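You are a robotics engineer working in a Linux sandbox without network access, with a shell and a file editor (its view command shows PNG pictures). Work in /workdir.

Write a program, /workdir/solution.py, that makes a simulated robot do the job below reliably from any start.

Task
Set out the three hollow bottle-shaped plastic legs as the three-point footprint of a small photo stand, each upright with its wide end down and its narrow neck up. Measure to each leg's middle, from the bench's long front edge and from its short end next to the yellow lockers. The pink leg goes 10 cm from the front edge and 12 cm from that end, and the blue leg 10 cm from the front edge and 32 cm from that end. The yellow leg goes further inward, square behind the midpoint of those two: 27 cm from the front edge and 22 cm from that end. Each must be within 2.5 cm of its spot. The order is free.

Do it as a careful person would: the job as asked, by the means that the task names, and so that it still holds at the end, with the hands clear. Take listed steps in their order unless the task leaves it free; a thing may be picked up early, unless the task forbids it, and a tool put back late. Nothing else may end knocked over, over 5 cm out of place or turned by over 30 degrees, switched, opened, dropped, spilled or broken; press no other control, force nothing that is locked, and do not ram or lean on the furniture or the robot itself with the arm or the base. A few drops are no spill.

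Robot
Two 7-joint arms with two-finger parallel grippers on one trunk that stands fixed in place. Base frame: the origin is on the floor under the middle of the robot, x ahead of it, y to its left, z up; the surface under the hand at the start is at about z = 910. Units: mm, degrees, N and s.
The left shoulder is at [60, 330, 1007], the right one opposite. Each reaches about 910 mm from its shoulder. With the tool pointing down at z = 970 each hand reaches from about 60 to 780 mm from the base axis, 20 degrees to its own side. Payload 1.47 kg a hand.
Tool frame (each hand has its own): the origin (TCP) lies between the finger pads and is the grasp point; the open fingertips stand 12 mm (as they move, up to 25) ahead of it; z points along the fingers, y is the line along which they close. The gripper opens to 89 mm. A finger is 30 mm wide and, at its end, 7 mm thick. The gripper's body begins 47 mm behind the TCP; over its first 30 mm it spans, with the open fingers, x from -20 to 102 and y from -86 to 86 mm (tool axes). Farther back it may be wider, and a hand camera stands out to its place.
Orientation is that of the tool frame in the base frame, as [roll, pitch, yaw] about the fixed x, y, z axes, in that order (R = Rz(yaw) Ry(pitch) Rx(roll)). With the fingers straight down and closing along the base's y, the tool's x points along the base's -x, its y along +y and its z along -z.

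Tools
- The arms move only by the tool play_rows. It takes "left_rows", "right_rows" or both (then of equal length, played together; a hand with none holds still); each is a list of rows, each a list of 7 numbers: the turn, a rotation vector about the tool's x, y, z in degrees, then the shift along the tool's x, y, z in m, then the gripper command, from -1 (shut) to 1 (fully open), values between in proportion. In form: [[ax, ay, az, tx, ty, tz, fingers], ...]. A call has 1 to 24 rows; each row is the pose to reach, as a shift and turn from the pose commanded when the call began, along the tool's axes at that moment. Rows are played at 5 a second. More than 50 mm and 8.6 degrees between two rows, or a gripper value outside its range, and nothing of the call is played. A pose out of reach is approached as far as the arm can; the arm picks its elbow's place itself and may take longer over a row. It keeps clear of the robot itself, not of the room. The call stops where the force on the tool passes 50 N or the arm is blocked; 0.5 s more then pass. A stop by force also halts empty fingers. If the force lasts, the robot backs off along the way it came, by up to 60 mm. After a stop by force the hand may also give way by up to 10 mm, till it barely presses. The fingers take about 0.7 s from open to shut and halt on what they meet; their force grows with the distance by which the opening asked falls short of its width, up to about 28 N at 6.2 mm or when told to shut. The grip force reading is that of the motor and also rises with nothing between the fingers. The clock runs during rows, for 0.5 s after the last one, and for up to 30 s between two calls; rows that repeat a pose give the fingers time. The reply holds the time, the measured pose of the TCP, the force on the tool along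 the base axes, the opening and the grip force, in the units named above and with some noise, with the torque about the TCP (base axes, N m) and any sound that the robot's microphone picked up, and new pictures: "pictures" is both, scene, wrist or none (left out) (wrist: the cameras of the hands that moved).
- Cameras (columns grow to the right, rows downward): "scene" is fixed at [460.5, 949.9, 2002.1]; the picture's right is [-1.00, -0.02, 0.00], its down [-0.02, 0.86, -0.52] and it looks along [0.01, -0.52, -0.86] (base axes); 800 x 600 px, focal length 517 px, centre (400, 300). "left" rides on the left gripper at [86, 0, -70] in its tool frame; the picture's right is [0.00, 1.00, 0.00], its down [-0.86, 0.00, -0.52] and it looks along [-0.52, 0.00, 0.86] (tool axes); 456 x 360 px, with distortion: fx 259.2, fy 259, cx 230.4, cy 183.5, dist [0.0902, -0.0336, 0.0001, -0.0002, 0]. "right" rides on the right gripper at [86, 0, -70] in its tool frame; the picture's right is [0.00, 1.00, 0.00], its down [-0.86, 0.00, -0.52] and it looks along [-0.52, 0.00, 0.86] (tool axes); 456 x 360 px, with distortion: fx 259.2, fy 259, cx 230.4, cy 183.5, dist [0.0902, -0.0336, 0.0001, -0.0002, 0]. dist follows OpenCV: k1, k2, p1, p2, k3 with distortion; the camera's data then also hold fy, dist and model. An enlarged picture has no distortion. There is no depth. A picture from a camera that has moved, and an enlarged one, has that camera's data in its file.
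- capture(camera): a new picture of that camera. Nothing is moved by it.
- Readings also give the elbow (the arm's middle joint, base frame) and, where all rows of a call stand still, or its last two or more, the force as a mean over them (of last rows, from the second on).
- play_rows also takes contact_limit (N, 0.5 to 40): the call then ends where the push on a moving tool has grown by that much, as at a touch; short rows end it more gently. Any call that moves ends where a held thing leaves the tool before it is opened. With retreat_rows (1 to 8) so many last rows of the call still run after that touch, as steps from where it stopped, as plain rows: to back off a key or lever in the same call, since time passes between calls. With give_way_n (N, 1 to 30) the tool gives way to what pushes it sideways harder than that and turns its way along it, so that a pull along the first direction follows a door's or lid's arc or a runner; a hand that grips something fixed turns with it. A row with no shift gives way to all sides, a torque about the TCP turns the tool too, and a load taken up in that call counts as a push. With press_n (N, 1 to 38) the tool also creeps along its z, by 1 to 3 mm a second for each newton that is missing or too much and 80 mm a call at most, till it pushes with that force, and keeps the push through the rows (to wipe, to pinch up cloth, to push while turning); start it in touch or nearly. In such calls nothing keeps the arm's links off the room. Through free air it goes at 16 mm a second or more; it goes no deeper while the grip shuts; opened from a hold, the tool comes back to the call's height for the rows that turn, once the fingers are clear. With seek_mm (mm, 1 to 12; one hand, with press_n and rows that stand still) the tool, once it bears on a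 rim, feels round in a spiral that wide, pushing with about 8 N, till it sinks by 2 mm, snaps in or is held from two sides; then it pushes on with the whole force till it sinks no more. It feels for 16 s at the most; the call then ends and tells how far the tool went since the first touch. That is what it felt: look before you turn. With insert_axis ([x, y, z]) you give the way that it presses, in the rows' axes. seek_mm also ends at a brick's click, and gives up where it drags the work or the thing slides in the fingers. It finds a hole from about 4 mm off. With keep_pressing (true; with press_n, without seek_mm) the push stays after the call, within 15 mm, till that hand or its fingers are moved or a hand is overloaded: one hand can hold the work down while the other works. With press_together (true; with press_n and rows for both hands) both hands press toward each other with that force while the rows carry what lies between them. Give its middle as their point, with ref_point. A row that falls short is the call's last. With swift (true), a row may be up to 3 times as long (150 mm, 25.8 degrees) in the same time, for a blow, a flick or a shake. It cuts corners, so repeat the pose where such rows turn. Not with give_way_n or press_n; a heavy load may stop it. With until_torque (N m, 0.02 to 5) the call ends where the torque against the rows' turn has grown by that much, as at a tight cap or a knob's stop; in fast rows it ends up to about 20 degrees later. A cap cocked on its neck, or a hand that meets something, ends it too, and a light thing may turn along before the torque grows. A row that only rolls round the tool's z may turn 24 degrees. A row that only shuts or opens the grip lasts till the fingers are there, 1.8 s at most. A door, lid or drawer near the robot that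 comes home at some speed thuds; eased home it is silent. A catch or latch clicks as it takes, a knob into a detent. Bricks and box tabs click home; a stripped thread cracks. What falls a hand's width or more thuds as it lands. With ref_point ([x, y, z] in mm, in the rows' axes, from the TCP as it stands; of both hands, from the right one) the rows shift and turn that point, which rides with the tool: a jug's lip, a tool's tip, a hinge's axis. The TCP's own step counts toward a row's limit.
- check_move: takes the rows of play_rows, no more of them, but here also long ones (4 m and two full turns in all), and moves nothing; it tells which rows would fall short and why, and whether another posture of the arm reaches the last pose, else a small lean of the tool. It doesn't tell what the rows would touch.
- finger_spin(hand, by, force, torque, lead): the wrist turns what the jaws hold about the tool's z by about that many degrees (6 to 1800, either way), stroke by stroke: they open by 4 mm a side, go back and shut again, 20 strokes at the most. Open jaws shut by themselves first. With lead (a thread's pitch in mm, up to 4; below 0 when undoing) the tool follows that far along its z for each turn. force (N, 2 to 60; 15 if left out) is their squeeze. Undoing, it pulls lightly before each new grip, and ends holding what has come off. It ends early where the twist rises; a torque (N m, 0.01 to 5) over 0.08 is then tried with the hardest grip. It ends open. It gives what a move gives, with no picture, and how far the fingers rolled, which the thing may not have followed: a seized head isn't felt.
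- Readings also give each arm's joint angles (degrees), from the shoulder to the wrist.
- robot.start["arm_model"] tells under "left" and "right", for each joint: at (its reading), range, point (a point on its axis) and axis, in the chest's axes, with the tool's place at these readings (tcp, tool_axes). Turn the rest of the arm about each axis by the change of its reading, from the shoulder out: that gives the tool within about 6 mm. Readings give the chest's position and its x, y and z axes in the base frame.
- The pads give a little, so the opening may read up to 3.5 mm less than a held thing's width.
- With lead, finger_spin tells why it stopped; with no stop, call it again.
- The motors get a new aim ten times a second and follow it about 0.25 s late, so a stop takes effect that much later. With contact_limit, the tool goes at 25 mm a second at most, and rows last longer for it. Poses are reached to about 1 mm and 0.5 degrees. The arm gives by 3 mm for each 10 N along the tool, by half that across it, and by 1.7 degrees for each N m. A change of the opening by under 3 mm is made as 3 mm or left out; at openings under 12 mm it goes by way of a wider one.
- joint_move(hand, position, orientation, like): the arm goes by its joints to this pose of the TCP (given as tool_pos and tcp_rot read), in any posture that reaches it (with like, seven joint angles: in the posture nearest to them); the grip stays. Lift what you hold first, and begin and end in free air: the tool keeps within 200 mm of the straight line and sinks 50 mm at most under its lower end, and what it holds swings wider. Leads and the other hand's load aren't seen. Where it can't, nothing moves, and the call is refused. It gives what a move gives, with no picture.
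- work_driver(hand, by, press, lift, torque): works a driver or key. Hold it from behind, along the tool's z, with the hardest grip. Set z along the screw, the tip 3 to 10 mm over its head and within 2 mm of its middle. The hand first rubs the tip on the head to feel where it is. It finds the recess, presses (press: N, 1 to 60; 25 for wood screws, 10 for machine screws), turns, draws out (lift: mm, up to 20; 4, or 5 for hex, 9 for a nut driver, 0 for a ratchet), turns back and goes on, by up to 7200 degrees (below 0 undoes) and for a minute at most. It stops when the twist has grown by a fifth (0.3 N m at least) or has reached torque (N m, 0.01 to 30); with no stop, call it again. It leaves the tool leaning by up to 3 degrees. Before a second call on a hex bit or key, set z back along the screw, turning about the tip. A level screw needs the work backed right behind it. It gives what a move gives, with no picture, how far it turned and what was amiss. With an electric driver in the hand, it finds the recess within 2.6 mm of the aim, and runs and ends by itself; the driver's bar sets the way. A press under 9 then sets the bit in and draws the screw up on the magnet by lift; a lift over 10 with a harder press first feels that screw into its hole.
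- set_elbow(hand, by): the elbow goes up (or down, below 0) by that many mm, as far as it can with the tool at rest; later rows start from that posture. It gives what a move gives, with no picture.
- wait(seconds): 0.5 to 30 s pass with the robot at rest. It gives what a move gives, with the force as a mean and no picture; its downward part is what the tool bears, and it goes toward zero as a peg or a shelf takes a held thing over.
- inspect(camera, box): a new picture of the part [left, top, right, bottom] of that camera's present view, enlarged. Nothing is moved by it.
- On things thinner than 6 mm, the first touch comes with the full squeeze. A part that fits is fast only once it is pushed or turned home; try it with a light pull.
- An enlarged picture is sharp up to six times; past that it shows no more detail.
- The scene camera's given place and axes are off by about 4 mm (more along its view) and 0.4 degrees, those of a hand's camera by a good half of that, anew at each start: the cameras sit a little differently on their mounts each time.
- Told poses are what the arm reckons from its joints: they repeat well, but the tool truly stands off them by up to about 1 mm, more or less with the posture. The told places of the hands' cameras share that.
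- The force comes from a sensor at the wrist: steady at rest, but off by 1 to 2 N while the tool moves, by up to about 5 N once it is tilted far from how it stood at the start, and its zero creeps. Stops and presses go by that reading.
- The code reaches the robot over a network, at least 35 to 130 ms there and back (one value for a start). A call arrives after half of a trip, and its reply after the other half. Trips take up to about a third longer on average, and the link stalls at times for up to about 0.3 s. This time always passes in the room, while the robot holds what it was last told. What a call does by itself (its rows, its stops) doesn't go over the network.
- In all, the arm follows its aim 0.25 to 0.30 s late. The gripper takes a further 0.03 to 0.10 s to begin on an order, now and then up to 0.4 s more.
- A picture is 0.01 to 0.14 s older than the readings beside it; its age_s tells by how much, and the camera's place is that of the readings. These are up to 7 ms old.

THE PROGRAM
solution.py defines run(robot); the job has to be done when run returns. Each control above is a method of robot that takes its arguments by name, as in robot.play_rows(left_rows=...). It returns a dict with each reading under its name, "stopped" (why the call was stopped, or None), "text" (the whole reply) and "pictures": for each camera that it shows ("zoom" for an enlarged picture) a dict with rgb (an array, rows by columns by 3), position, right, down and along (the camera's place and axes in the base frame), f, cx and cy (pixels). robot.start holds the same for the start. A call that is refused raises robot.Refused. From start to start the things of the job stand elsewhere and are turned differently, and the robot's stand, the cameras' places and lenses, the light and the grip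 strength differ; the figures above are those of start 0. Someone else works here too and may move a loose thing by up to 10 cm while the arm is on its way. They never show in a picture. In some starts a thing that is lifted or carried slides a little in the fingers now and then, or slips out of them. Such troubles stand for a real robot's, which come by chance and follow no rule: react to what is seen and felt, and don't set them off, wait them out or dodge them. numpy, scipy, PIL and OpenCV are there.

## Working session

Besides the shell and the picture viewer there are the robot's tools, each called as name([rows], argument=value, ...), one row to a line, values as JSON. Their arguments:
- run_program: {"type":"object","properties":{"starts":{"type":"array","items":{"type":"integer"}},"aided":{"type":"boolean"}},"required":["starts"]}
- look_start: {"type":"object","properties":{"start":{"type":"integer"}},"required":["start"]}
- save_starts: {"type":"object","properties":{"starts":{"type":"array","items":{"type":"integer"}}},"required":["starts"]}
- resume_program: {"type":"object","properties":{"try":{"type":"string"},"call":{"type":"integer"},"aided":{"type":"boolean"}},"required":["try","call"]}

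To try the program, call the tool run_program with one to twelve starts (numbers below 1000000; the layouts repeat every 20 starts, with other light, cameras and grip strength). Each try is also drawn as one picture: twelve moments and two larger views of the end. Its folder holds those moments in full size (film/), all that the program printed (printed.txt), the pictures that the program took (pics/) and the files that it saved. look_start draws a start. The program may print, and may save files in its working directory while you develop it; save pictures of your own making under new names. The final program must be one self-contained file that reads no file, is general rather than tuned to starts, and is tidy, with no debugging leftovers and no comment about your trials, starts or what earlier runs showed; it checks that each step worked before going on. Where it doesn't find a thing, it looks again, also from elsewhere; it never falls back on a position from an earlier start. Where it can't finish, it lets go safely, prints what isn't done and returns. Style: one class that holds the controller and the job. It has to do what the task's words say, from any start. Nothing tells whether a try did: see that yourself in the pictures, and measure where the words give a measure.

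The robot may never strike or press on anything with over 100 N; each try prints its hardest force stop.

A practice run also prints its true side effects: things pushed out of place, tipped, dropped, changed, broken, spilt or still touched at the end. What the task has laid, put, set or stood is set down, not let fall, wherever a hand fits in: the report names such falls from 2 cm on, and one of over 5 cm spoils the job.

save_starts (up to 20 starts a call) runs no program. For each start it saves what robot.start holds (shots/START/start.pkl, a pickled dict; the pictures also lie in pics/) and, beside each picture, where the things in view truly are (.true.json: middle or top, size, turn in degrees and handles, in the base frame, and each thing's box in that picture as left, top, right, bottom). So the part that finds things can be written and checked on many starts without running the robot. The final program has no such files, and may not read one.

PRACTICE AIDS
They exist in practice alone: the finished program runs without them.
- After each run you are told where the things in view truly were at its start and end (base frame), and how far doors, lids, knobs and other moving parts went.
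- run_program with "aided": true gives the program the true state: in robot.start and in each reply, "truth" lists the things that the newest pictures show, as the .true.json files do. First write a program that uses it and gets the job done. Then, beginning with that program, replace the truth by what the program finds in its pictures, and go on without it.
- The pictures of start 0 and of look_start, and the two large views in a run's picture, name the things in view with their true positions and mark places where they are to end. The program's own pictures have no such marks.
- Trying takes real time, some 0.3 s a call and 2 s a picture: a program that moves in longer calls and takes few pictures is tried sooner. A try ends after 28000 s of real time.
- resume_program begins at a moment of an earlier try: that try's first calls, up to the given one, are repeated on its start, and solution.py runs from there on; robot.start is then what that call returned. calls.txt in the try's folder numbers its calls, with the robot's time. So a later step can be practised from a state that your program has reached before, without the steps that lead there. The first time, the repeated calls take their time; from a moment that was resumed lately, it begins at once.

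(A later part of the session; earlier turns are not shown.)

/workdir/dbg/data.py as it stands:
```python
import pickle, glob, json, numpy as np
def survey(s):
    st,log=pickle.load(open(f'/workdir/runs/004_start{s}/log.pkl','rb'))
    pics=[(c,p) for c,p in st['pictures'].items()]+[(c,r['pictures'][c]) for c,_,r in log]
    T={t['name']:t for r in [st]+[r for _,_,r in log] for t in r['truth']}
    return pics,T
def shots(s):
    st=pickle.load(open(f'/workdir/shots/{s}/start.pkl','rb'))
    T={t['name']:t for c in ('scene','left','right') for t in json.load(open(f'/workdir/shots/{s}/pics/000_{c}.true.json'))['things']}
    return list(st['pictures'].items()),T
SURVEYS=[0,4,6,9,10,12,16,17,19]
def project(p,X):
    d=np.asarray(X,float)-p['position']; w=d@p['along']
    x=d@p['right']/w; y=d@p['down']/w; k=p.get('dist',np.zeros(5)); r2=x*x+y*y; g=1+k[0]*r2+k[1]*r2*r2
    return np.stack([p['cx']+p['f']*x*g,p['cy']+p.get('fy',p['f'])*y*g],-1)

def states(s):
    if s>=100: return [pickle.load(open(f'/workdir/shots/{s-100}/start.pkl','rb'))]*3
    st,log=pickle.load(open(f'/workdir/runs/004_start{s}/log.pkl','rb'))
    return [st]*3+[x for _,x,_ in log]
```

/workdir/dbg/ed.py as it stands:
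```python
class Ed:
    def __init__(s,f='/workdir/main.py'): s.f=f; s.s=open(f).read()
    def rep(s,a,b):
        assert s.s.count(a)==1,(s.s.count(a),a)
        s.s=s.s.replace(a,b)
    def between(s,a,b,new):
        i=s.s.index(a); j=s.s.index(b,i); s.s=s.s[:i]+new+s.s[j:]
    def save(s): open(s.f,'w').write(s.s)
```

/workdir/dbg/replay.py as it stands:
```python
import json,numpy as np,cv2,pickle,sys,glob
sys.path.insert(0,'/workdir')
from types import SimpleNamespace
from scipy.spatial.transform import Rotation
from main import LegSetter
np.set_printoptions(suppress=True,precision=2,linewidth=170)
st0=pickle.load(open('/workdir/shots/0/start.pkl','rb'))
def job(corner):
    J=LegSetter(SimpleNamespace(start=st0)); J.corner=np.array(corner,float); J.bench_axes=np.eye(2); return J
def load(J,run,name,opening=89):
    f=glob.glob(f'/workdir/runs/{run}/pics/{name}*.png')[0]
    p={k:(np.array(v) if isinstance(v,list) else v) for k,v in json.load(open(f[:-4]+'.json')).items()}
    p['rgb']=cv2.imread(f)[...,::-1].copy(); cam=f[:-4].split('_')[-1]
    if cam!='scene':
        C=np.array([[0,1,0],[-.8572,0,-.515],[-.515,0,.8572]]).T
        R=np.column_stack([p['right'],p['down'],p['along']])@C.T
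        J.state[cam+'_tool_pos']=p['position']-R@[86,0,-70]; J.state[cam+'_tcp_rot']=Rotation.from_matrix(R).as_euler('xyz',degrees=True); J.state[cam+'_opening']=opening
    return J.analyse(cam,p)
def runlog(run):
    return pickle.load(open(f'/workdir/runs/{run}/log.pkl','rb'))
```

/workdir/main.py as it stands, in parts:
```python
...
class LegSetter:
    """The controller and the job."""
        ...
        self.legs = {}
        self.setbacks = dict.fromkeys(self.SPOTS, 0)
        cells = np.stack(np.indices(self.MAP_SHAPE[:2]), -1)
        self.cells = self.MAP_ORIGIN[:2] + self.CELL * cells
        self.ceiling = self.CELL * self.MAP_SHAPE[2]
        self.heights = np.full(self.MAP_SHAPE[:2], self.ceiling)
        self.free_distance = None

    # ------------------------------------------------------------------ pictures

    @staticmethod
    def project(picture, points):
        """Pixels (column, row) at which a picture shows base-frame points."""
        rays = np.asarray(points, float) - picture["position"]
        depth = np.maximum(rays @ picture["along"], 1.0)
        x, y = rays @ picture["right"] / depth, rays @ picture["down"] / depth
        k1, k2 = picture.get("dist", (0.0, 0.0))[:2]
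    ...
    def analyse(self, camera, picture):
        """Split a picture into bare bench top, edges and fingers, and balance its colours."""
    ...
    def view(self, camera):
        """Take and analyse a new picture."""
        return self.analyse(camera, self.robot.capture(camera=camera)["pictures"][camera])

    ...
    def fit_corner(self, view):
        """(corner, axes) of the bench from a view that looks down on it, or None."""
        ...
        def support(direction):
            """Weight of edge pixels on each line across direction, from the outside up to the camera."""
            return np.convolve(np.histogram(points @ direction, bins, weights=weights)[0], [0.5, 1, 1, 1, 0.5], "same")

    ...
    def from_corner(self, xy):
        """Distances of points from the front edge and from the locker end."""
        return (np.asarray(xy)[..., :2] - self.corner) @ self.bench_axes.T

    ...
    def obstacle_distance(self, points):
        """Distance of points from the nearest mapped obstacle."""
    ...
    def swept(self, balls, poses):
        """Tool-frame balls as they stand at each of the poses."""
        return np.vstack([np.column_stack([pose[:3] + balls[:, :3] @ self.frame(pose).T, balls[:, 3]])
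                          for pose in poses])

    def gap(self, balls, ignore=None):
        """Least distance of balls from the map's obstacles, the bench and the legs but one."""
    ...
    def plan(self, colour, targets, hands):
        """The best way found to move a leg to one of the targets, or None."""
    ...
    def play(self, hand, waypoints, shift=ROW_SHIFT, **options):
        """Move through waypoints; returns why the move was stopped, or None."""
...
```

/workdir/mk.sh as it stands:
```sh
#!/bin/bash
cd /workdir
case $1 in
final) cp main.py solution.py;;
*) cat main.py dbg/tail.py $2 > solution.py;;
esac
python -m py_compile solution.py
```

View /workdir/dbg/z.png

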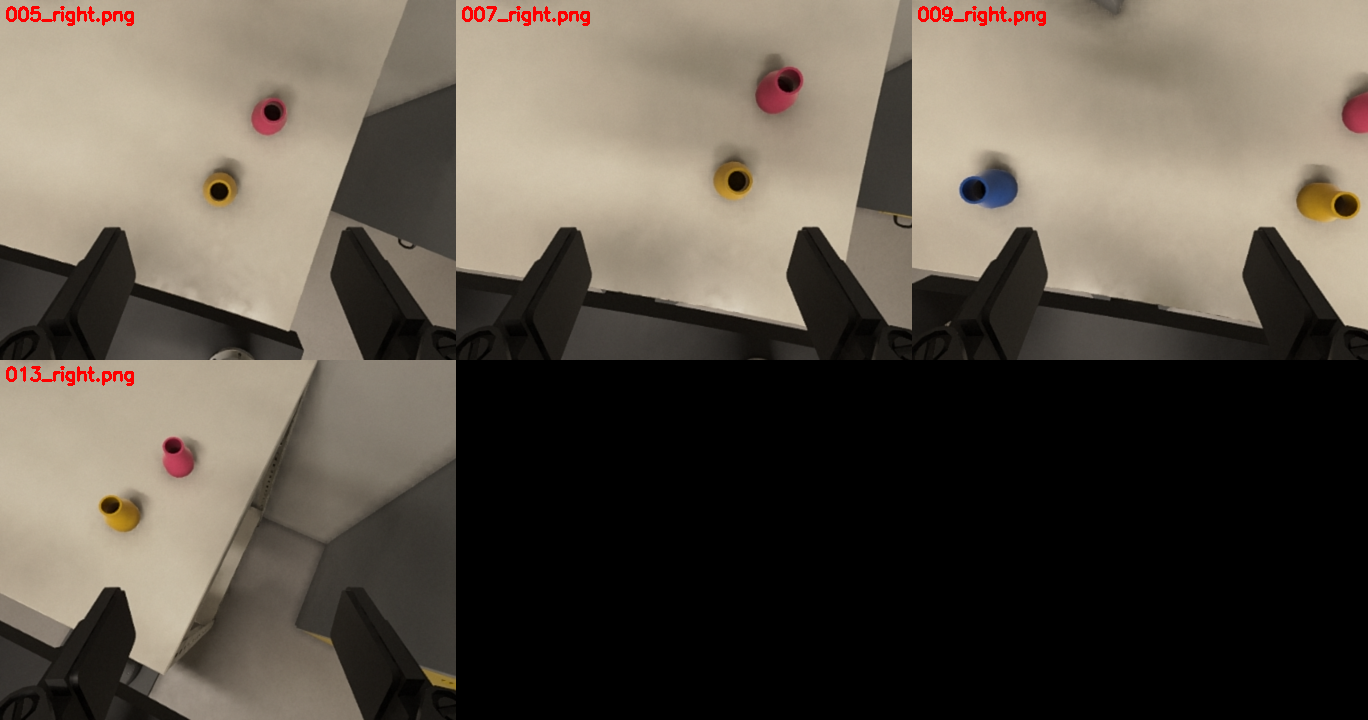

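View /workdir/runs/007_start9/film.png

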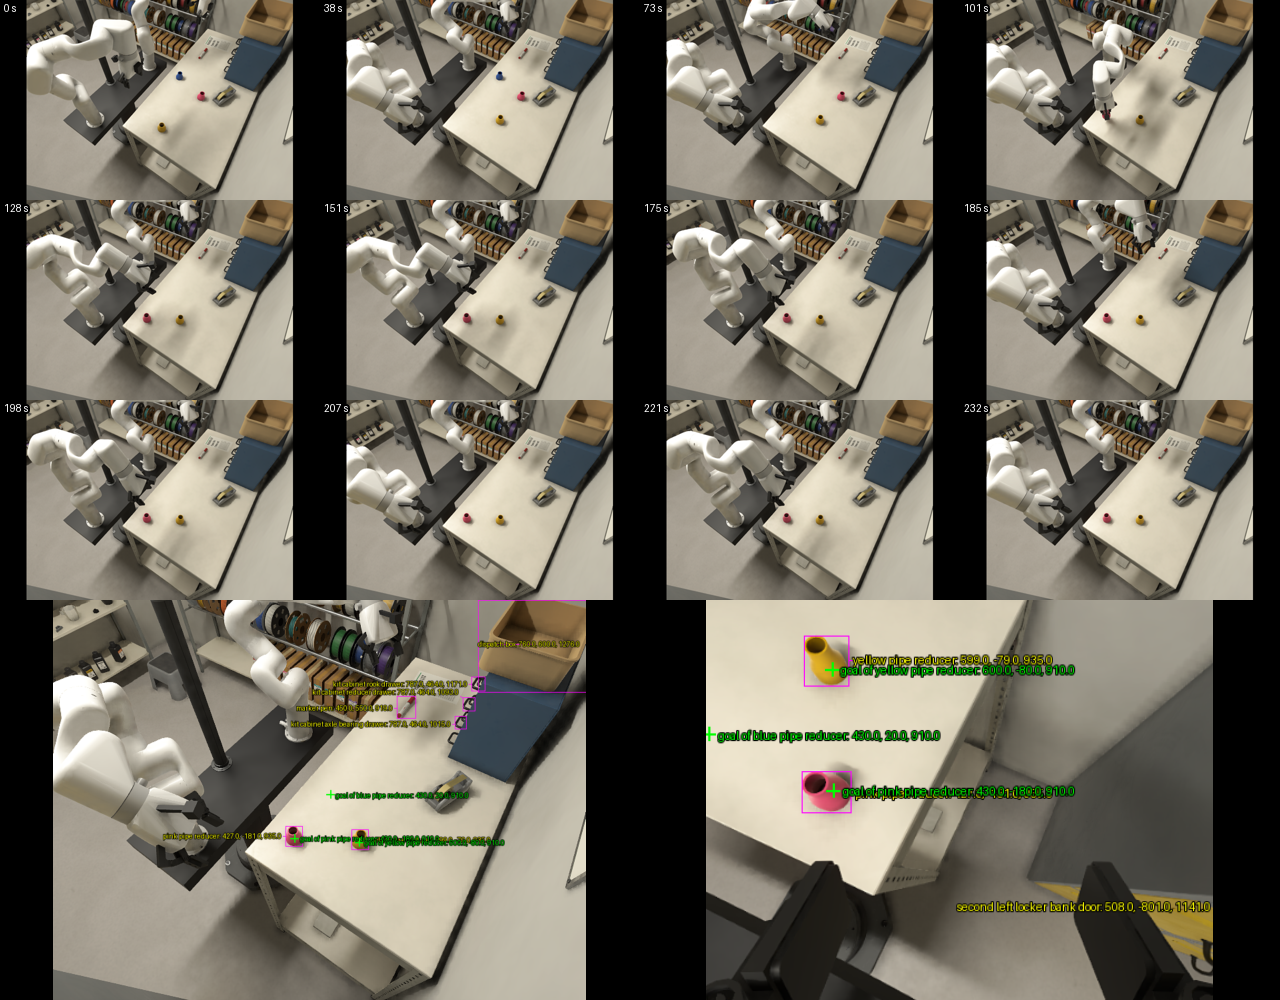

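```bash
cd /workdir && python - <<'E'
import sys; sys.path.insert(0,'/workdir/dbg')
from replay import *
log,h=runlog('007_start9')
for i in range(38,44):
    n,kw,r=log[i]; print(i,n,len(kw.get('left_rows',[])),r['text'][:900].replace('\n',' | ')); print()
log,h=runlog('006_start1')
for i in range(19,23):
    n,kw,r=log[i]; print(i,n,len(kw.get('left_rows',[])),r['text'][:900].replace('\n',' | ')); print()
ims=[]
log,h=runlog('007_start9')
for i in (37,44,46,49,50,51):
    p=list(log[i][2]['pictures'].values())[0]; im=cv2.resize(p['rgb'][...,::-1].copy(),(456,360)); cv2.putText(im,str(i),(5,20),0,.6,(0,0,255),2); ims.append(im)
cv2.imwrite('dbg/z.png',np.vstack([np.hstack(ims[i:i+3]) for i in (0,3)]))
E
cat runs/007_start9/printed.txt; ls runs/007_start9/film
```

```text
38 play_rows 2 t: 47.7 | left_tool_pos: [418.6, 222.2, 971.3] | left_tcp_rot: [179.9, -0.1, -0.2] | left_wrist_force: [-0.2, -0.1, -0.1] | left_mean force: [-0.36, -0.03, -0.12] | left_moment: [0.01, -0.03, 0.0] | left_opening: 31.7 | left_gripper_force: 27.8 | left_joint angles: [-32.5, -26.3, 43.6, 134.3, 19.5, 66.5, -0.3] | left_elbow: [-1.1, 248.0, 1287.0] | right_tool_pos: [389.1, -399.3, 1200.4] | right_tcp_rot: [179.9, -45.0, 25.0] | right_wrist_force: [0.2, 0.1, 0.1] | right_mean force: [0.1, 0.07, 0.1] | right_moment: [-0.02, -0.01, -0.04] | right_opening: 88.9 | right_gripper_force: 0.0 | right_joint angles: [-14.6, -50.0, -11.1, 134.1, 26.3, 65.7, -53.7] | right_elbow: [-128.1, -291.8, 1234.9] | left joints allow a turn about the tool's z of: [190.0, -210.0] | chest position: [-0.0, -0.1, 1006.9] | chest axes: [[1.0, 0.0, 0.0], [0.0, 1.0, 0.0], [0.0, 0.0, 1.0]]

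39 play_rows 2 t: 48.7 | left_tool_pos: [418.0, 222.1, 1010.7] | left_tcp_rot: [-179.7, -0.1, 0.3] | left_wrist_force: [-0.2, 0.1, -0.6] | left_moment: [-0.02, -0.03, 0.0] | left_opening: 31.7 | left_gripper_force: 27.6 | left_joint angles: [-32.1, -27.7, 41.2, 129.0, 18.3, 73.3, 0.5] | left_elbow: [-7.0, 246.8, 1285.0] | right_tool_pos: [389.2, -399.2, 1200.4] | right_tcp_rot: [179.9, -45.0, 25.0] | right_wrist_force: [0.1, 0.0, 0.2] | right_moment: [-0.01, -0.01, -0.03] | right_opening: 88.9 | right_gripper_force: 0.1 | right_joint angles: [-14.6, -50.0, -11.1, 134.1, 26.3, 65.8, -53.7] | right_elbow: [-128.1, -291.8, 1234.9] | left joints allow a turn about the tool's z of: [190.0, -220.0] | chest position: [-0.0, -0.1, 1006.9] | chest axes: [[1.0, 0.0, 0.0], [0.0, 1.0, 0.0], [0.0, 0.0, 1.0]]

40 play_rows 9 t: 51.3 | left_tool_pos: [425.3, 19.0, 1012.0] | left_tcp_rot: [179.9, 0.0, -30.0] | left_wrist_force: [0.0, -0.2, -0.1] | left_moment: [0.01, 0.0, 0.02] | left_opening: 0.0 | left_gripper_force: 22.0 | left_joint angles: [-27.2, 1.1, 68.1, 109.0, -1.0, 70.5, 11.2] | left_elbow: [105.2, 298.0, 1300.0] | right_tool_pos: [389.2, -399.4, 1200.3] | right_tcp_rot: [179.9, -45.0, 25.0] | right_wrist_force: [0.3, -0.1, 0.3] | right_moment: [-0.01, 0.02, -0.01] | right_opening: 88.9 | right_gripper_force: 0.1 | right_joint angles: [-14.6, -50.0, -11.1, 134.1, 26.3, 65.7, -53.7] | right_elbow: [-128.1, -291.8, 1234.9] | left joints allow a turn about the tool's z of: [230.0, -160.0] | chest position: [0.1, -0.2, 1006.9] | chest axes: [[1.0, -0.0001, -0.0001], [0.0001, 1.0, 0.0001], [0.0001, -0.0001, 1.0]] | stopped in row 9 (left hand): the held thing left the tool; the commanded pose is now the measured one

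41 play_rows 4 t: 52.7 | left_tool_pos: [425.7, 19.5, 1082.3] | left_tcp_rot: [179.8, -0.1, -29.8] | left_wrist_force: [-0.3, 0.1, 0.0] | left_moment: [0.02, -0.07, 0.01] | left_opening: 0.0 | left_gripper_force: 22.6 | left_joint angles: [-26.4, 0.4, 66.9, 97.8, -0.1, 81.9, 10.7] | left_elbow: [102.1, 296.9, 1299.9] | right_tool_pos: [389.1, -399.3, 1200.4] | right_tcp_rot: [179.9, -45.0, 25.0] | right_wrist_force: [-0.1, 0.0, 0.3] | right_moment: [-0.01, -0.02, -0.04] | right_opening: 88.9 | right_gripper_force: 0.0 | right_joint angles: [-14.6, -50.0, -11.2, 134.1, 26.3, 65.7, -53.7] | right_elbow: [-128.1, -291.8, 1234.9] | left joints allow a turn about the tool's z of: [230.0, -160.0] | chest position: [-0.0, -0.1, 1006.9] | chest axes: [[1.0, 0.0, 0.0], [0.0, 1.0, 0.0], [0.0, 0.0, 1.0]] | heard: thud

42 wait 0 t: 54.8 | left_tool_pos: [425.5, 19.0, 1082.3] | left_tcp_rot: [179.8, 0.0, -29.9] | left_wrist_force: [-0.4, 0.0, -0.5] | left_mean force: [-0.49, 0.03, -0.37] | left_moment: [0.0, -0.07, 0.01] | left_opening: 0.0 | left_gripper_force: 22.0 | left_joint angles: [-26.3, 0.6, 67.0, 97.7, -0.3, 82.0, 10.8] | left_elbow: [102.1, 296.9, 1299.9] | right_tool_pos: [389.1, -399.3, 1200.4] | right_tcp_rot: [179.9, -45.0, 25.0] | right_wrist_force: [0.2, 0.0, 0.2] | right_mean force: [0.14, 0.03, 0.23] | right_moment: [-0.01, 0.0, -0.03] | right_opening: 88.9 | right_gripper_force: 0.0 | right_joint angles: [-14.6, -50.0, -11.1, 134.1, 26.3, 65.7, -53.6] | right_elbow: [-128.1, -291.8, 1234.9] | chest position: [-0.0, -0.1, 1006.9] | chest axes: [[1.0, 0.0, 0.0], [0.0, 1.0, 0.0], [0.0, 0.0, 1.0]]

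43 play_rows 10 t: 57.4 | left_tool_pos: [389.9, 400.7, 1200.9] | left_tcp_rot: [-179.7, -45.0, -25.2] | left_wrist_force: [-0.4, -1.0, -0.6] | left_moment: [0.08, -0.06, 0.12] | left_opening: 88.9 | left_gripper_force: 0.0 | left_joint angles: [-20.0, -48.9, -8.5, 133.5, 30.0, 67.6, -57.0] | left_elbow: [-118.0, 274.1, 1238.9] | right_tool_pos: [389.2, -399.3, 1200.3] | right_tcp_rot: [179.9, -45.0, 25.0] | right_wrist_force: [0.1, 0.2, 0.1] | right_moment: [-0.02, -0.02, -0.05] | right_opening: 88.9 | right_gripper_force: 0.0 | right_joint angles: [-14.6, -50.0, -11.2, 134.1, 26.3, 65.7, -53.6] | right_elbow: [-128.1, -291.8, 1234.9] | left joints allow a turn about the tool's z of: [190.0, -260.0] | chest position: [-0.0, -0.2, 1006.9] | chest axes: [[1.0, 0.0, 0.0], [0.0, 1.0, 0.0001], [0.0, -0.0001, 1.0]]

19 play_rows 2 t: 23.1 | left_tool_pos: [485.4, 127.7, 1010.9] | left_tcp_rot: [-180.0, 0.3, -29.9] | left_wrist_force: [0.4, 0.5, -0.5] | left_moment: [-0.05, 0.06, 0.0] | left_opening: 31.9 | left_gripper_force: 27.7 | left_joint angles: [-18.6, -1.3, 43.7, 110.6, 0.9, 70.6, -5.2] | left_elbow: [101.0, 306.0, 1301.0] | right_tool_pos: [391.5, -399.5, 1198.9] | right_tcp_rot: [180.0, -45.0, 25.2] | right_wrist_force: [-0.6, -0.4, -0.3] | right_moment: [0.06, -0.08, 0.03] | right_opening: 88.8 | right_gripper_force: 0.1 | right_joint angles: [-14.5, -49.5, -11.3, 134.0, 26.5, 65.6, -54.1] | right_elbow: [-126.1, -293.0, 1235.9] | left joints allow a turn about the tool's z of: [170.0, -180.0] | chest position: [0.1, 0.2, 1006.9] | chest axes: [[1.0, 0.0, -0.0001], [0.0, 1.0, -0.0001], [0.0001, 0.0001, 1.0]]

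20 play_rows 7 t: 25.1 | left_tool_pos: [429.6, 20.1, 1011.0] | left_tcp_rot: [-179.8, -0.2, -30.2] | left_wrist_force: [0.2, 0.2, -0.1] | left_moment: [-0.03, 0.01, 0.01] | left_opening: 0.0 | left_gripper_force: 21.4 | left_joint angles: [-10.1, 1.4, 50.7, 108.7, -1.4, 70.3, 10.8] | left_elbow: [106.9, 296.9, 1298.8] | right_tool_pos: [391.5, -399.4, 1198.9] | right_tcp_rot: [180.0, -45.0, 25.2] | right_wrist_force: [-0.3, 0.0, -0.2] | right_moment: [0.03, -0.03, 0.02] | right_opening: 88.8 | right_gripper_force: 0.1 | right_joint angles: [-14.5, -49.5, -11.3, 134.0, 26.5, 65.6, -54.1] | right_elbow: [-126.1, -293.0, 1235.9] | left joints allow a turn about the tool's z of: [180.0, -160.0] | chest position: [-0.0, 0.2, 1006.9] | chest axes: [[1.0, 0.0, 0.0], [0.0, 1.0, -0.0001], [0.0, 0.0001, 1.0]] | stopped in row 7 (left hand): the held thing left the tool; the commanded pose is now the measured one

21 play_rows 4 t: 26.5 | left_tool_pos: [429.8, 20.4, 1081.3] | left_tcp_rot: [-179.9, -0.2, -30.3] | left_wrist_force: [0.3, 0.0, 0.1] | left_moment: [0.0, 0.03, 0.01] | left_opening: 0.0 | left_gripper_force: 21.8 | left_joint angles: [-9.5, 0.9, 50.0, 97.6, -0.8, 81.7, 10.3] | left_elbow: [103.9, 297.1, 1299.1] | right_tool_pos: [391.5, -399.6, 1198.8] | right_tcp_rot: [180.0, -45.0, 25.2] | right_wrist_force: [-0.2, -0.2, -0.1] | right_moment: [0.04, -0.01, 0.03] | right_opening: 88.8 | right_gripper_force: 0.0 | right_joint angles: [-14.4, -49.5, -11.3, 134.0, 26.5, 65.6, -54.1] | right_elbow: [-126.1, -293.0, 1235.9] | left joints allow a turn about the tool's z of: [180.0, -160.0] | chest position: [-0.0, 0.1, 1006.9] | chest axes: [[1.0, 0.0, 0.0], [0.0, 1.0, 0.0], [0.0, 0.0, 1.0]]

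22 wait 0 t: 28.6 | left_tool_pos: [429.7, 20.1, 1080.9] | left_tcp_rot: [-179.9, -0.2, -30.3] | left_wrist_force: [0.2, 0.2, 0.1] | left_mean force: [0.01, 0.1, 0.03] | left_moment: [-0.03, 0.03, 0.0] | left_opening: 0.0 | left_gripper_force: 21.1 | left_joint angles: [-9.5, 0.9, 50.0, 97.6, -0.9, 81.7, 10.4] | left_elbow: [105.1, 297.0, 1299.1] | right_tool_pos: [391.4, -399.6, 1198.9] | right_tcp_rot: [180.0, -45.0, 25.2] | right_wrist_force: [-0.1, -0.2, -0.2] | right_mean force: [-0.24, -0.24, -0.17] | right_moment: [0.03, -0.02, 0.03] | right_opening: 88.8 | right_gripper_force: 0.0 | right_joint angles: [-14.4, -49.5, -11.3, 134.0, 26.5, 65.6, -54.1] | right_elbow: [-126.1, -293.0, 1235.9] | chest position: [-0.0, 0.1, 1006.9] | chest axes: [[1.0, 0.0, 0.0], [0.0, 1.0, 0.0], [0.0, 0.0, 1.0]]

Setback: the blue leg slipped out of the fingers.
Setback: the blue leg is no longer in sight.
Done: the pink leg stands 100 mm from the front edge and 120 mm from the end.
Not done: the blue leg was not found.
Done: the yellow leg stands 271 mm from the front edge and 221 mm from the end.
00_0s.png
01_38s.png
02_73s.png
03_101s.png
04_128s.png
05_151s.png
06_175s.png
07_185s.png
08_198s.png
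09_207s.png
10_221s.png
11_232s.png
```

View /workdir/dbg/z.png

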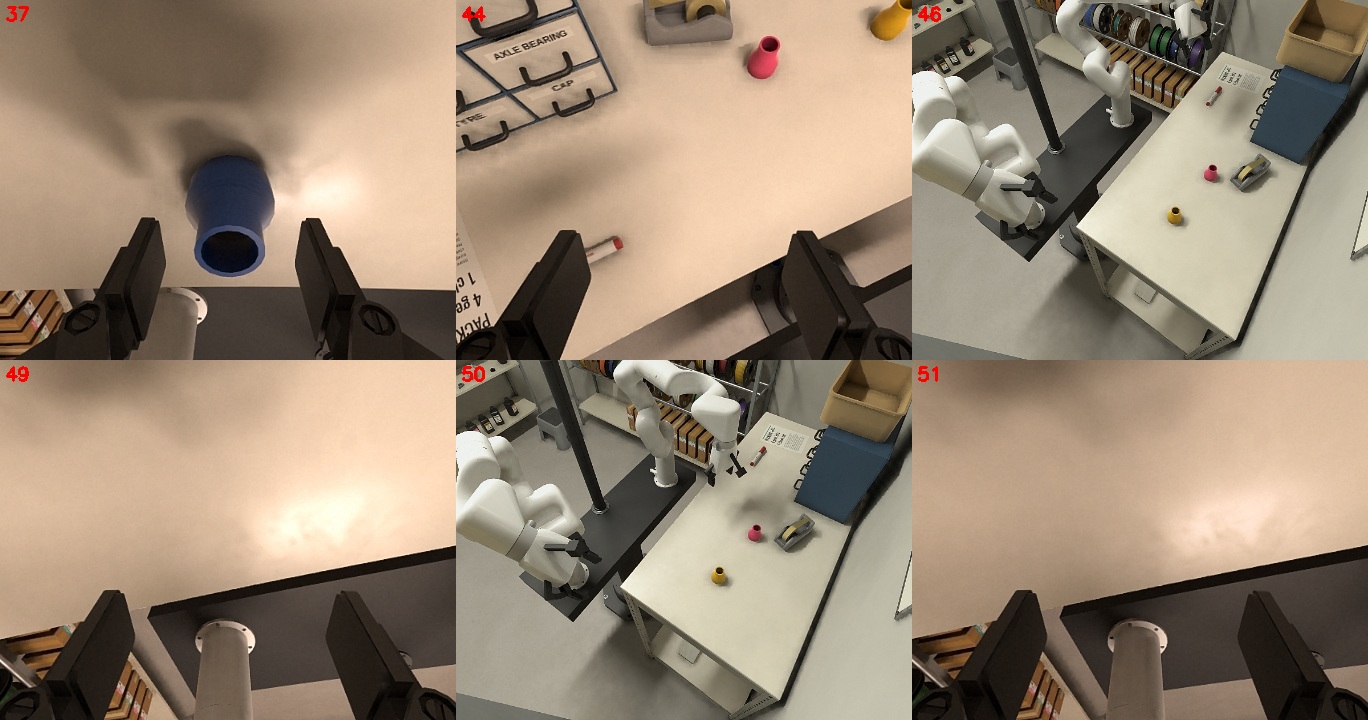

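```bash
cd /workdir && cat >> dbg/replay.py <<'E'
import re,os
CORNER={}
for s in range(20):
    T={t['name']:t for t in json.load(open(f'/workdir/shots/{s}/pics/000_scene.true.json'))['things']}
    CORNER[s]=np.array(T['packing bench top']['top'][:2])-(300,600)
def start_of(run): return int(run.split('start')[1])
def views(run,cams=('left','right','scene'),upto=10**9):
    log,_=runlog(run); J=LegSetter(SimpleNamespace(start=log[0][2])); J.corner=CORNER[start_of(run)%20]; J.bench_axes=np.eye(2)
    for i,(n,kw,r) in enumerate(log[:upto]):
        if n in('play_rows','joint_move','wait'): J.state.update(r)
        if n=='capture' and kw['camera'] in cams:
            yield i,J,J.analyse(kw['camera'],r['pictures'][kw['camera']])
def allruns(lo=6):
    return sorted([os.path.basename(os.path.dirname(f)) for f in glob.glob('/workdir/runs/*/log.pkl') if int(f.split('/')[3][:3])>=lo],key=lambda r:(r[:3],start_of(r)))
E
python - <<'E'
import sys; sys.path.insert(0,'/workdir/dbg')
from replay import *
for run in allruns():
    out=[]
    for i,J,v in views(run,('right',),12):
        d=J.from_corner(v.ground)
        a=(d[...,0]<-15)&(d[...,0]>-100)&(d[...,1]>0)&~v.fingers; b=(d[...,1]<-15)&(d[...,1]>-100)&(d[...,0]>0)&(d[...,0]<550)&~v.fingers
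        out.append((i,round(v.top[a].mean(),2) if a.any() else None,round(v.top[b].mean(),2) if b.any() else None))
    print(run,[(i,float(a),b if b is None else float(b)) for i,a,b in out])
E
```

```text
006_start1 [(4, 0.0, 0.0), (6, 0.0, 0.0), (9, 0.0, 0.0)]
006_start2 [(4, 0.0, 0.0), (6, 0.0, 0.0), (9, 0.0, 0.0)]
006_start3 [(4, 0.0, 0.0), (6, 0.0, 0.0), (9, 0.0, 0.0)]
006_start4 [(4, 0.0, 0.0), (6, 0.0, 0.0), (9, 0.0, 0.0)]
007_start5 [(4, 0.0, 0.0), (6, 0.0, 0.0), (9, 0.0, 0.0)]
007_start6 [(4, 0.0, 0.0), (6, 0.0, 0.0), (8, 0.0, None), (11, 0.0, 0.0)]
007_start7 [(4, 0.0, 0.0), (6, 0.0, 0.0), (9, 0.0, 0.0)]
007_start8 [(4, 0.0, 0.0), (6, 0.0, 0.0), (9, 0.0, 0.0)]
007_start9 [(4, 0.0, 0.0), (6, 0.0, 0.0), (9, 0.0, 0.0)]
007_start10 [(4, 0.0, 0.0), (6, 0.0, 0.0), (9, 0.0, 0.0)]
007_start11 [(4, 0.0, 0.0), (6, 0.0, 0.0), (9, 0.0, 0.0)]
007_start12 [(4, 0.0, 0.0), (6, 0.0, 0.0), (9, 0.0, 0.0)]
```

```bash
cd /workdir && python - <<'E'
import sys; sys.path.insert(0,'dbg')
from ed import Ed
e=Ed()
e.between('''        distances = []
        for direction, along in (axes''','''        return eye + np.array(distances)''','''
        def bounds_top(direction, offset):
            """Whether the bench top is seen to reach up to that line and no farther."""
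            depth = (view.ground - eye) @ direction - offset
            inside, outside = (view.top[~view.fingers & (np.abs(depth - strip) < 40)] for strip in (50, -50))
            return min(inside.size, outside.size) > 300 and inside.mean() > 0.35 and outside.mean() < 0.05

        distances = []
        for direction in axes:
            lines, offsets = support(direction), points @ direction
            peaks = (lines >= ndimage.maximum_filter1d(lines, 9)) & (lines > max(50.0, 0.3 * lines.max()))
            borders = [offset for offset in bins[:-1][peaks] + 1 if bounds_top(direction, offset)]
            if not borders:
                return None
            on_innermost = np.abs(offsets - borders[-1]) < 5
            distances.append(np.average(offsets[on_innermost], weights=weights[on_innermost]))
''')
e.between('''        """Least distance of balls from the map's obstacles, the bench''','''        for colour, leg in self.legs.items():
            if colour != ignore''','''        """Least distance of balls from the map's obstacles and from the legs but one; 0 if they meet the bench."""
        centres = balls[:, :3]
        if (centres[:, 2] - balls[:, 3]).min() < self.BENCH_Z:
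            return 0.0
        distance = self.obstacle_distance(centres)
''')
e.rep('''    CARRY_GAP = 40.0
''','''    CARRY_GAP = 15.0            # a leg is carried low and slowly, so that a fall does not topple it
    CARRY_SHIFT = 18.0
''')
e.rep("stopped = self.play(plan.hand, waypoints, 30.0)","stopped = self.play(plan.hand, waypoints, self.CARRY_SHIFT)")
e.rep("self.play(hand, way[0][1:], 30.0)","self.play(hand, way[0][1:], self.CARRY_SHIFT)")
e.rep("for rise in (0, 40, 80, 130)","for rise in (0, 20, 45, 80, 130)")
e.rep("needed = min(self.AMPLE_GAP, self.gap(self.swept(balls, [start, end]), held) - 3)","needed = min(self.AMPLE_GAP, self.gap(self.swept(balls, [start, end]), held) - 3)")
e.rep('''            raise RuntimeError(f"the {plan.colour} leg slipped out of the fingers")''','''            del self.legs[plan.colour]
            raise RuntimeError(f"the {plan.colour} leg slipped out of the fingers")''')
e.save()
E
python dbg/test_perc.py | grep corner; python - <<'E'
import sys; sys.path.insert(0,'/workdir/dbg')
from replay import *
for run in allruns():
    out=[]
    for i,J,v in views(run,('right','left'),90):
        r=J.fit_corner(v)
        if r: out.append((i,(r[0]-J.corner).round().astype(int).tolist()))
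    print(run,out)
E
```

```text
0 corner [(array([5.2, 3.5]), np.float64(0.0)), None]
4 corner [(array([4.7, 1.2]), np.float64(0.25)), (array([5.8, 1.7]), np.float64(0.25))]
6 corner [(array([1.9, 2. ]), np.float64(0.0)), None]
9 corner [(array([-4.4, -0.4]), np.float64(-0.25)), (array([-3.5, -2.3]), np.float64(0.0))]
10 corner [(array([-5.7, -1.1]), np.float64(0.25)), None]
12 corner [(array([-2.1,  3. ]), np.float64(0.0)), (array([-0.8,  4.3]), np.float64(0.0))]
16 corner [(array([-0. , -1.1]), np.float64(-0.25)), None]
17 corner [(array([ 0.1, -0.3]), np.float64(0.0)), (array([-0.9, -1.4]), np.float64(0.0))]
19 corner [(array([-3.4,  1.3]), np.float64(0.0)), (array([-2.6,  1.3]), np.float64(0.0))]
006_start1 [(4, [0, -1]), (6, [0, 0]), (57, [0, 0]), (62, [-4, 1]), (69, [0, -1]), (82, [-2, 3]), (85, [-34, 0])]
006_start2 [(4, [0, -2]), (6, [0, -2]), (13, [-1, -3]), (21, [0, -2]), (26, [-3, -2]), (69, [2, -2])]
006_start3 [(4, [4, 0]), (6, [2, 0]), (13, [4, 1]), (21, [4, 0]), (26, [3, 1]), (82, [2, 0])]
006_start4 [(4, [5, 1]), (6, [7, 0]), (21, [4, 3]), (26, [3, 3]), (46, [10, 4]), (69, [-29, 1])]
007_start5 [(4, [3, -3]), (6, [4, -2]), (46, [3, 0]), (70, [4, -2])]
007_start6 [(4, [2, 2]), (6, [-1, 2]), (27, [2, 2]), (33, [2, 1]), (73, [2, 3]), (79, [1, 0]), (88, [4, 3])]
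007_start7 [(4, [-3, 3]), (6, [-1, 1]), (21, [-4, 1]), (26, [-5, 1]), (33, [-6, 2]), (46, [-6, 1]), (69, [-2, 2])]
007_start8 [(4, [0, -1]), (6, [0, -1]), (13, [0, 0]), (21, [2, 0]), (26, [-5, 1]), (46, [-2, 2]), (69, [1, -1])]
007_start9 [(4, [-4, 0]), (6, [-4, -1]), (13, [-7, -1]), (21, [-42, 17]), (26, [-9, -2]), (71, [-4, 0]), (74, [-4, -2]), (77, [-1, -4])]
007_start10 [(4, [-6, -2]), (6, [-6, -3]), (26, [-10, -6]), (41, [-3, -4]), (46, [-4, -5]), (69, [-7, -2])]
007_start11 [(4, [0, -3]), (6, [2, -3]), (21, [2, -1]), (26, [-2, -1]), (33, [0, -3]), (46, [-3, 0]), (69, [1, -3])]
007_start12 [(4, [-1, 2]), (6, [1, 4]), (70, [2, 2])]
```

```bash
cd /workdir && python - <<'E'
import sys; sys.path.insert(0,'/workdir/dbg')
from replay import *
ims=[];b=[]
for run,k in (('006_start1',85),('006_start4',69),('007_start9',21)):
    for i,J,v in views(run,('right','left'),k+1):
        if i==k:
            r=J.fit_corner(v); im=v.picture['rgb'][...,::-1].copy(); ims.append(im.copy())
            im[v.top]=im[v.top]*.6+np.array([0,100,0]); im[v.fingers]=im[v.fingers]*.6+np.array([0,0,100])
            for c,col in((r[0],(0,0,255)),(J.corner,(255,0,0))):
                P=J.project(v.picture,[(c[0],c[1]+t,910) for t in range(0,600,10)]); cv2.polylines(im,[P.astype(np.int32)],False,col)
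            b.append(im)
cv2.imwrite('dbg/z.png',np.vstack([np.hstack(ims),np.hstack(b)]))
E
```

```text
(no output)
```

View /workdir/dbg/z.png

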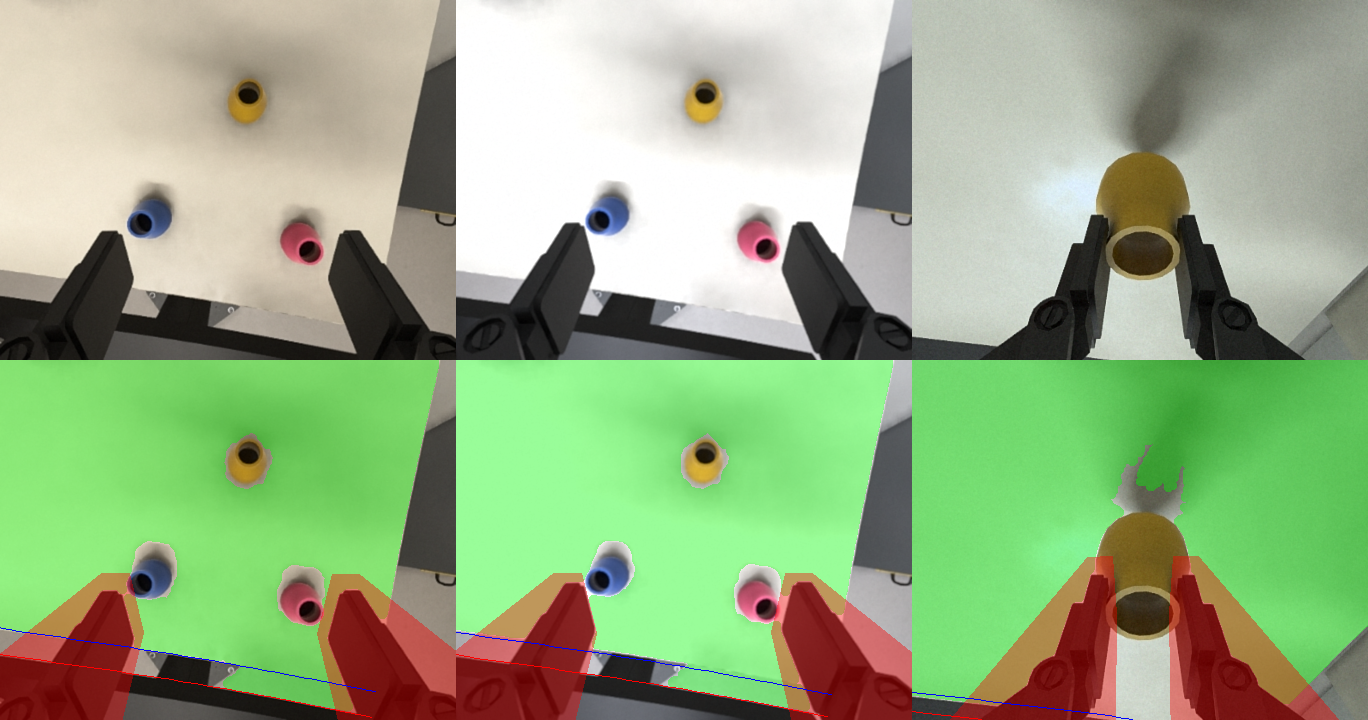

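```bash
cd /workdir && python - <<'E'
import sys; sys.path.insert(0,'dbg')
from ed import Ed
e=Ed()
e.rep("inside.mean() > 0.35 and outside.mean() < 0.05","outside.mean() < 0.4 * inside.mean()")
e.rep("outline = [(half - 2, tip), (half + 9, tip), (half + 16, -20), (half + 30, -45), (half - 8, -45)]","outline = [(half - 2, tip), (half + 8, tip), (half + 22, -45), (half - 6, -45)]")
e.save()
E
python dbg/test_perc.py | grep corner; python - <<'E'
import sys; sys.path.insert(0,'/workdir/dbg')
from replay import *
ims=[]
for run in allruns():
    out=[]
    for i,J,v in views(run,('right','left'),90):
        r=J.fit_corner(v)
        if r and np.abs(r[0]-J.corner).max()>8: out.append((i,(r[0]-J.corner).round().astype(int).tolist()))
        if r is None and i<7: out.append((i,None))
        if run in('006_start4','007_start9') and i in (6,17,21):
            im=v.picture['rgb'][...,::-1].copy(); im[v.fingers]=im[v.fingers]*.7+np.array([0,0,70]); ims.append(im)
    print(run,out)
cv2.imwrite('dbg/z.png',np.vstack([np.hstack(ims[:3]),np.hstack(ims[3:])]))
E
./mk.sh dev
```

```text
0 corner [(array([5.2, 3.5]), np.float64(0.0)), (array([2.7, 5.5]), np.float64(-0.25))]
4 corner [(array([4.7, 1.2]), np.float64(0.25)), (array([5.5, 1.7]), np.float64(0.25))]
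6 corner [(array([1.9, 2. ]), np.float64(0.0)), None]
9 corner [(array([-4.4, -0.4]), np.float64(-0.25)), (array([-5.4, -0.5]), np.float64(-0.25))]
10 corner [(array([-5.7, -1.1]), np.float64(0.25)), None]
12 corner [(array([-2.1,  3. ]), np.float64(0.0)), (array([-0.8,  4.2]), np.float64(0.0))]
16 corner [(array([-0. , -1.1]), np.float64(-0.25)), (array([-3.8,  0.9]), np.float64(-0.5))]
17 corner [(array([ 0.1, -0.3]), np.float64(0.0)), (array([-1. , -1.4]), np.float64(0.0))]
19 corner [(array([-3.4,  1.3]), np.float64(0.0)), (array([-2.7,  1.3]), np.float64(0.0))]
006_start1 [(69, [0, 19])]
006_start2 []
006_start3 [(74, [3, 140]), (79, [1, 142])]
006_start4 [(41, [2, 9]), (46, [10, 4]), (61, [2, 138]), (66, [0, 142])]
007_start5 []
007_start6 []
007_start7 [(41, [-24, 9])]
007_start8 [(41, [-18, 6]), (49, [37, -64])]
007_start9 [(21, [-35, 12]), (26, [-9, -2])]
007_start10 [(21, [-45, 31]), (26, [-10, -6]), (61, [1, 142])]
007_start11 []
007_start12 []
```

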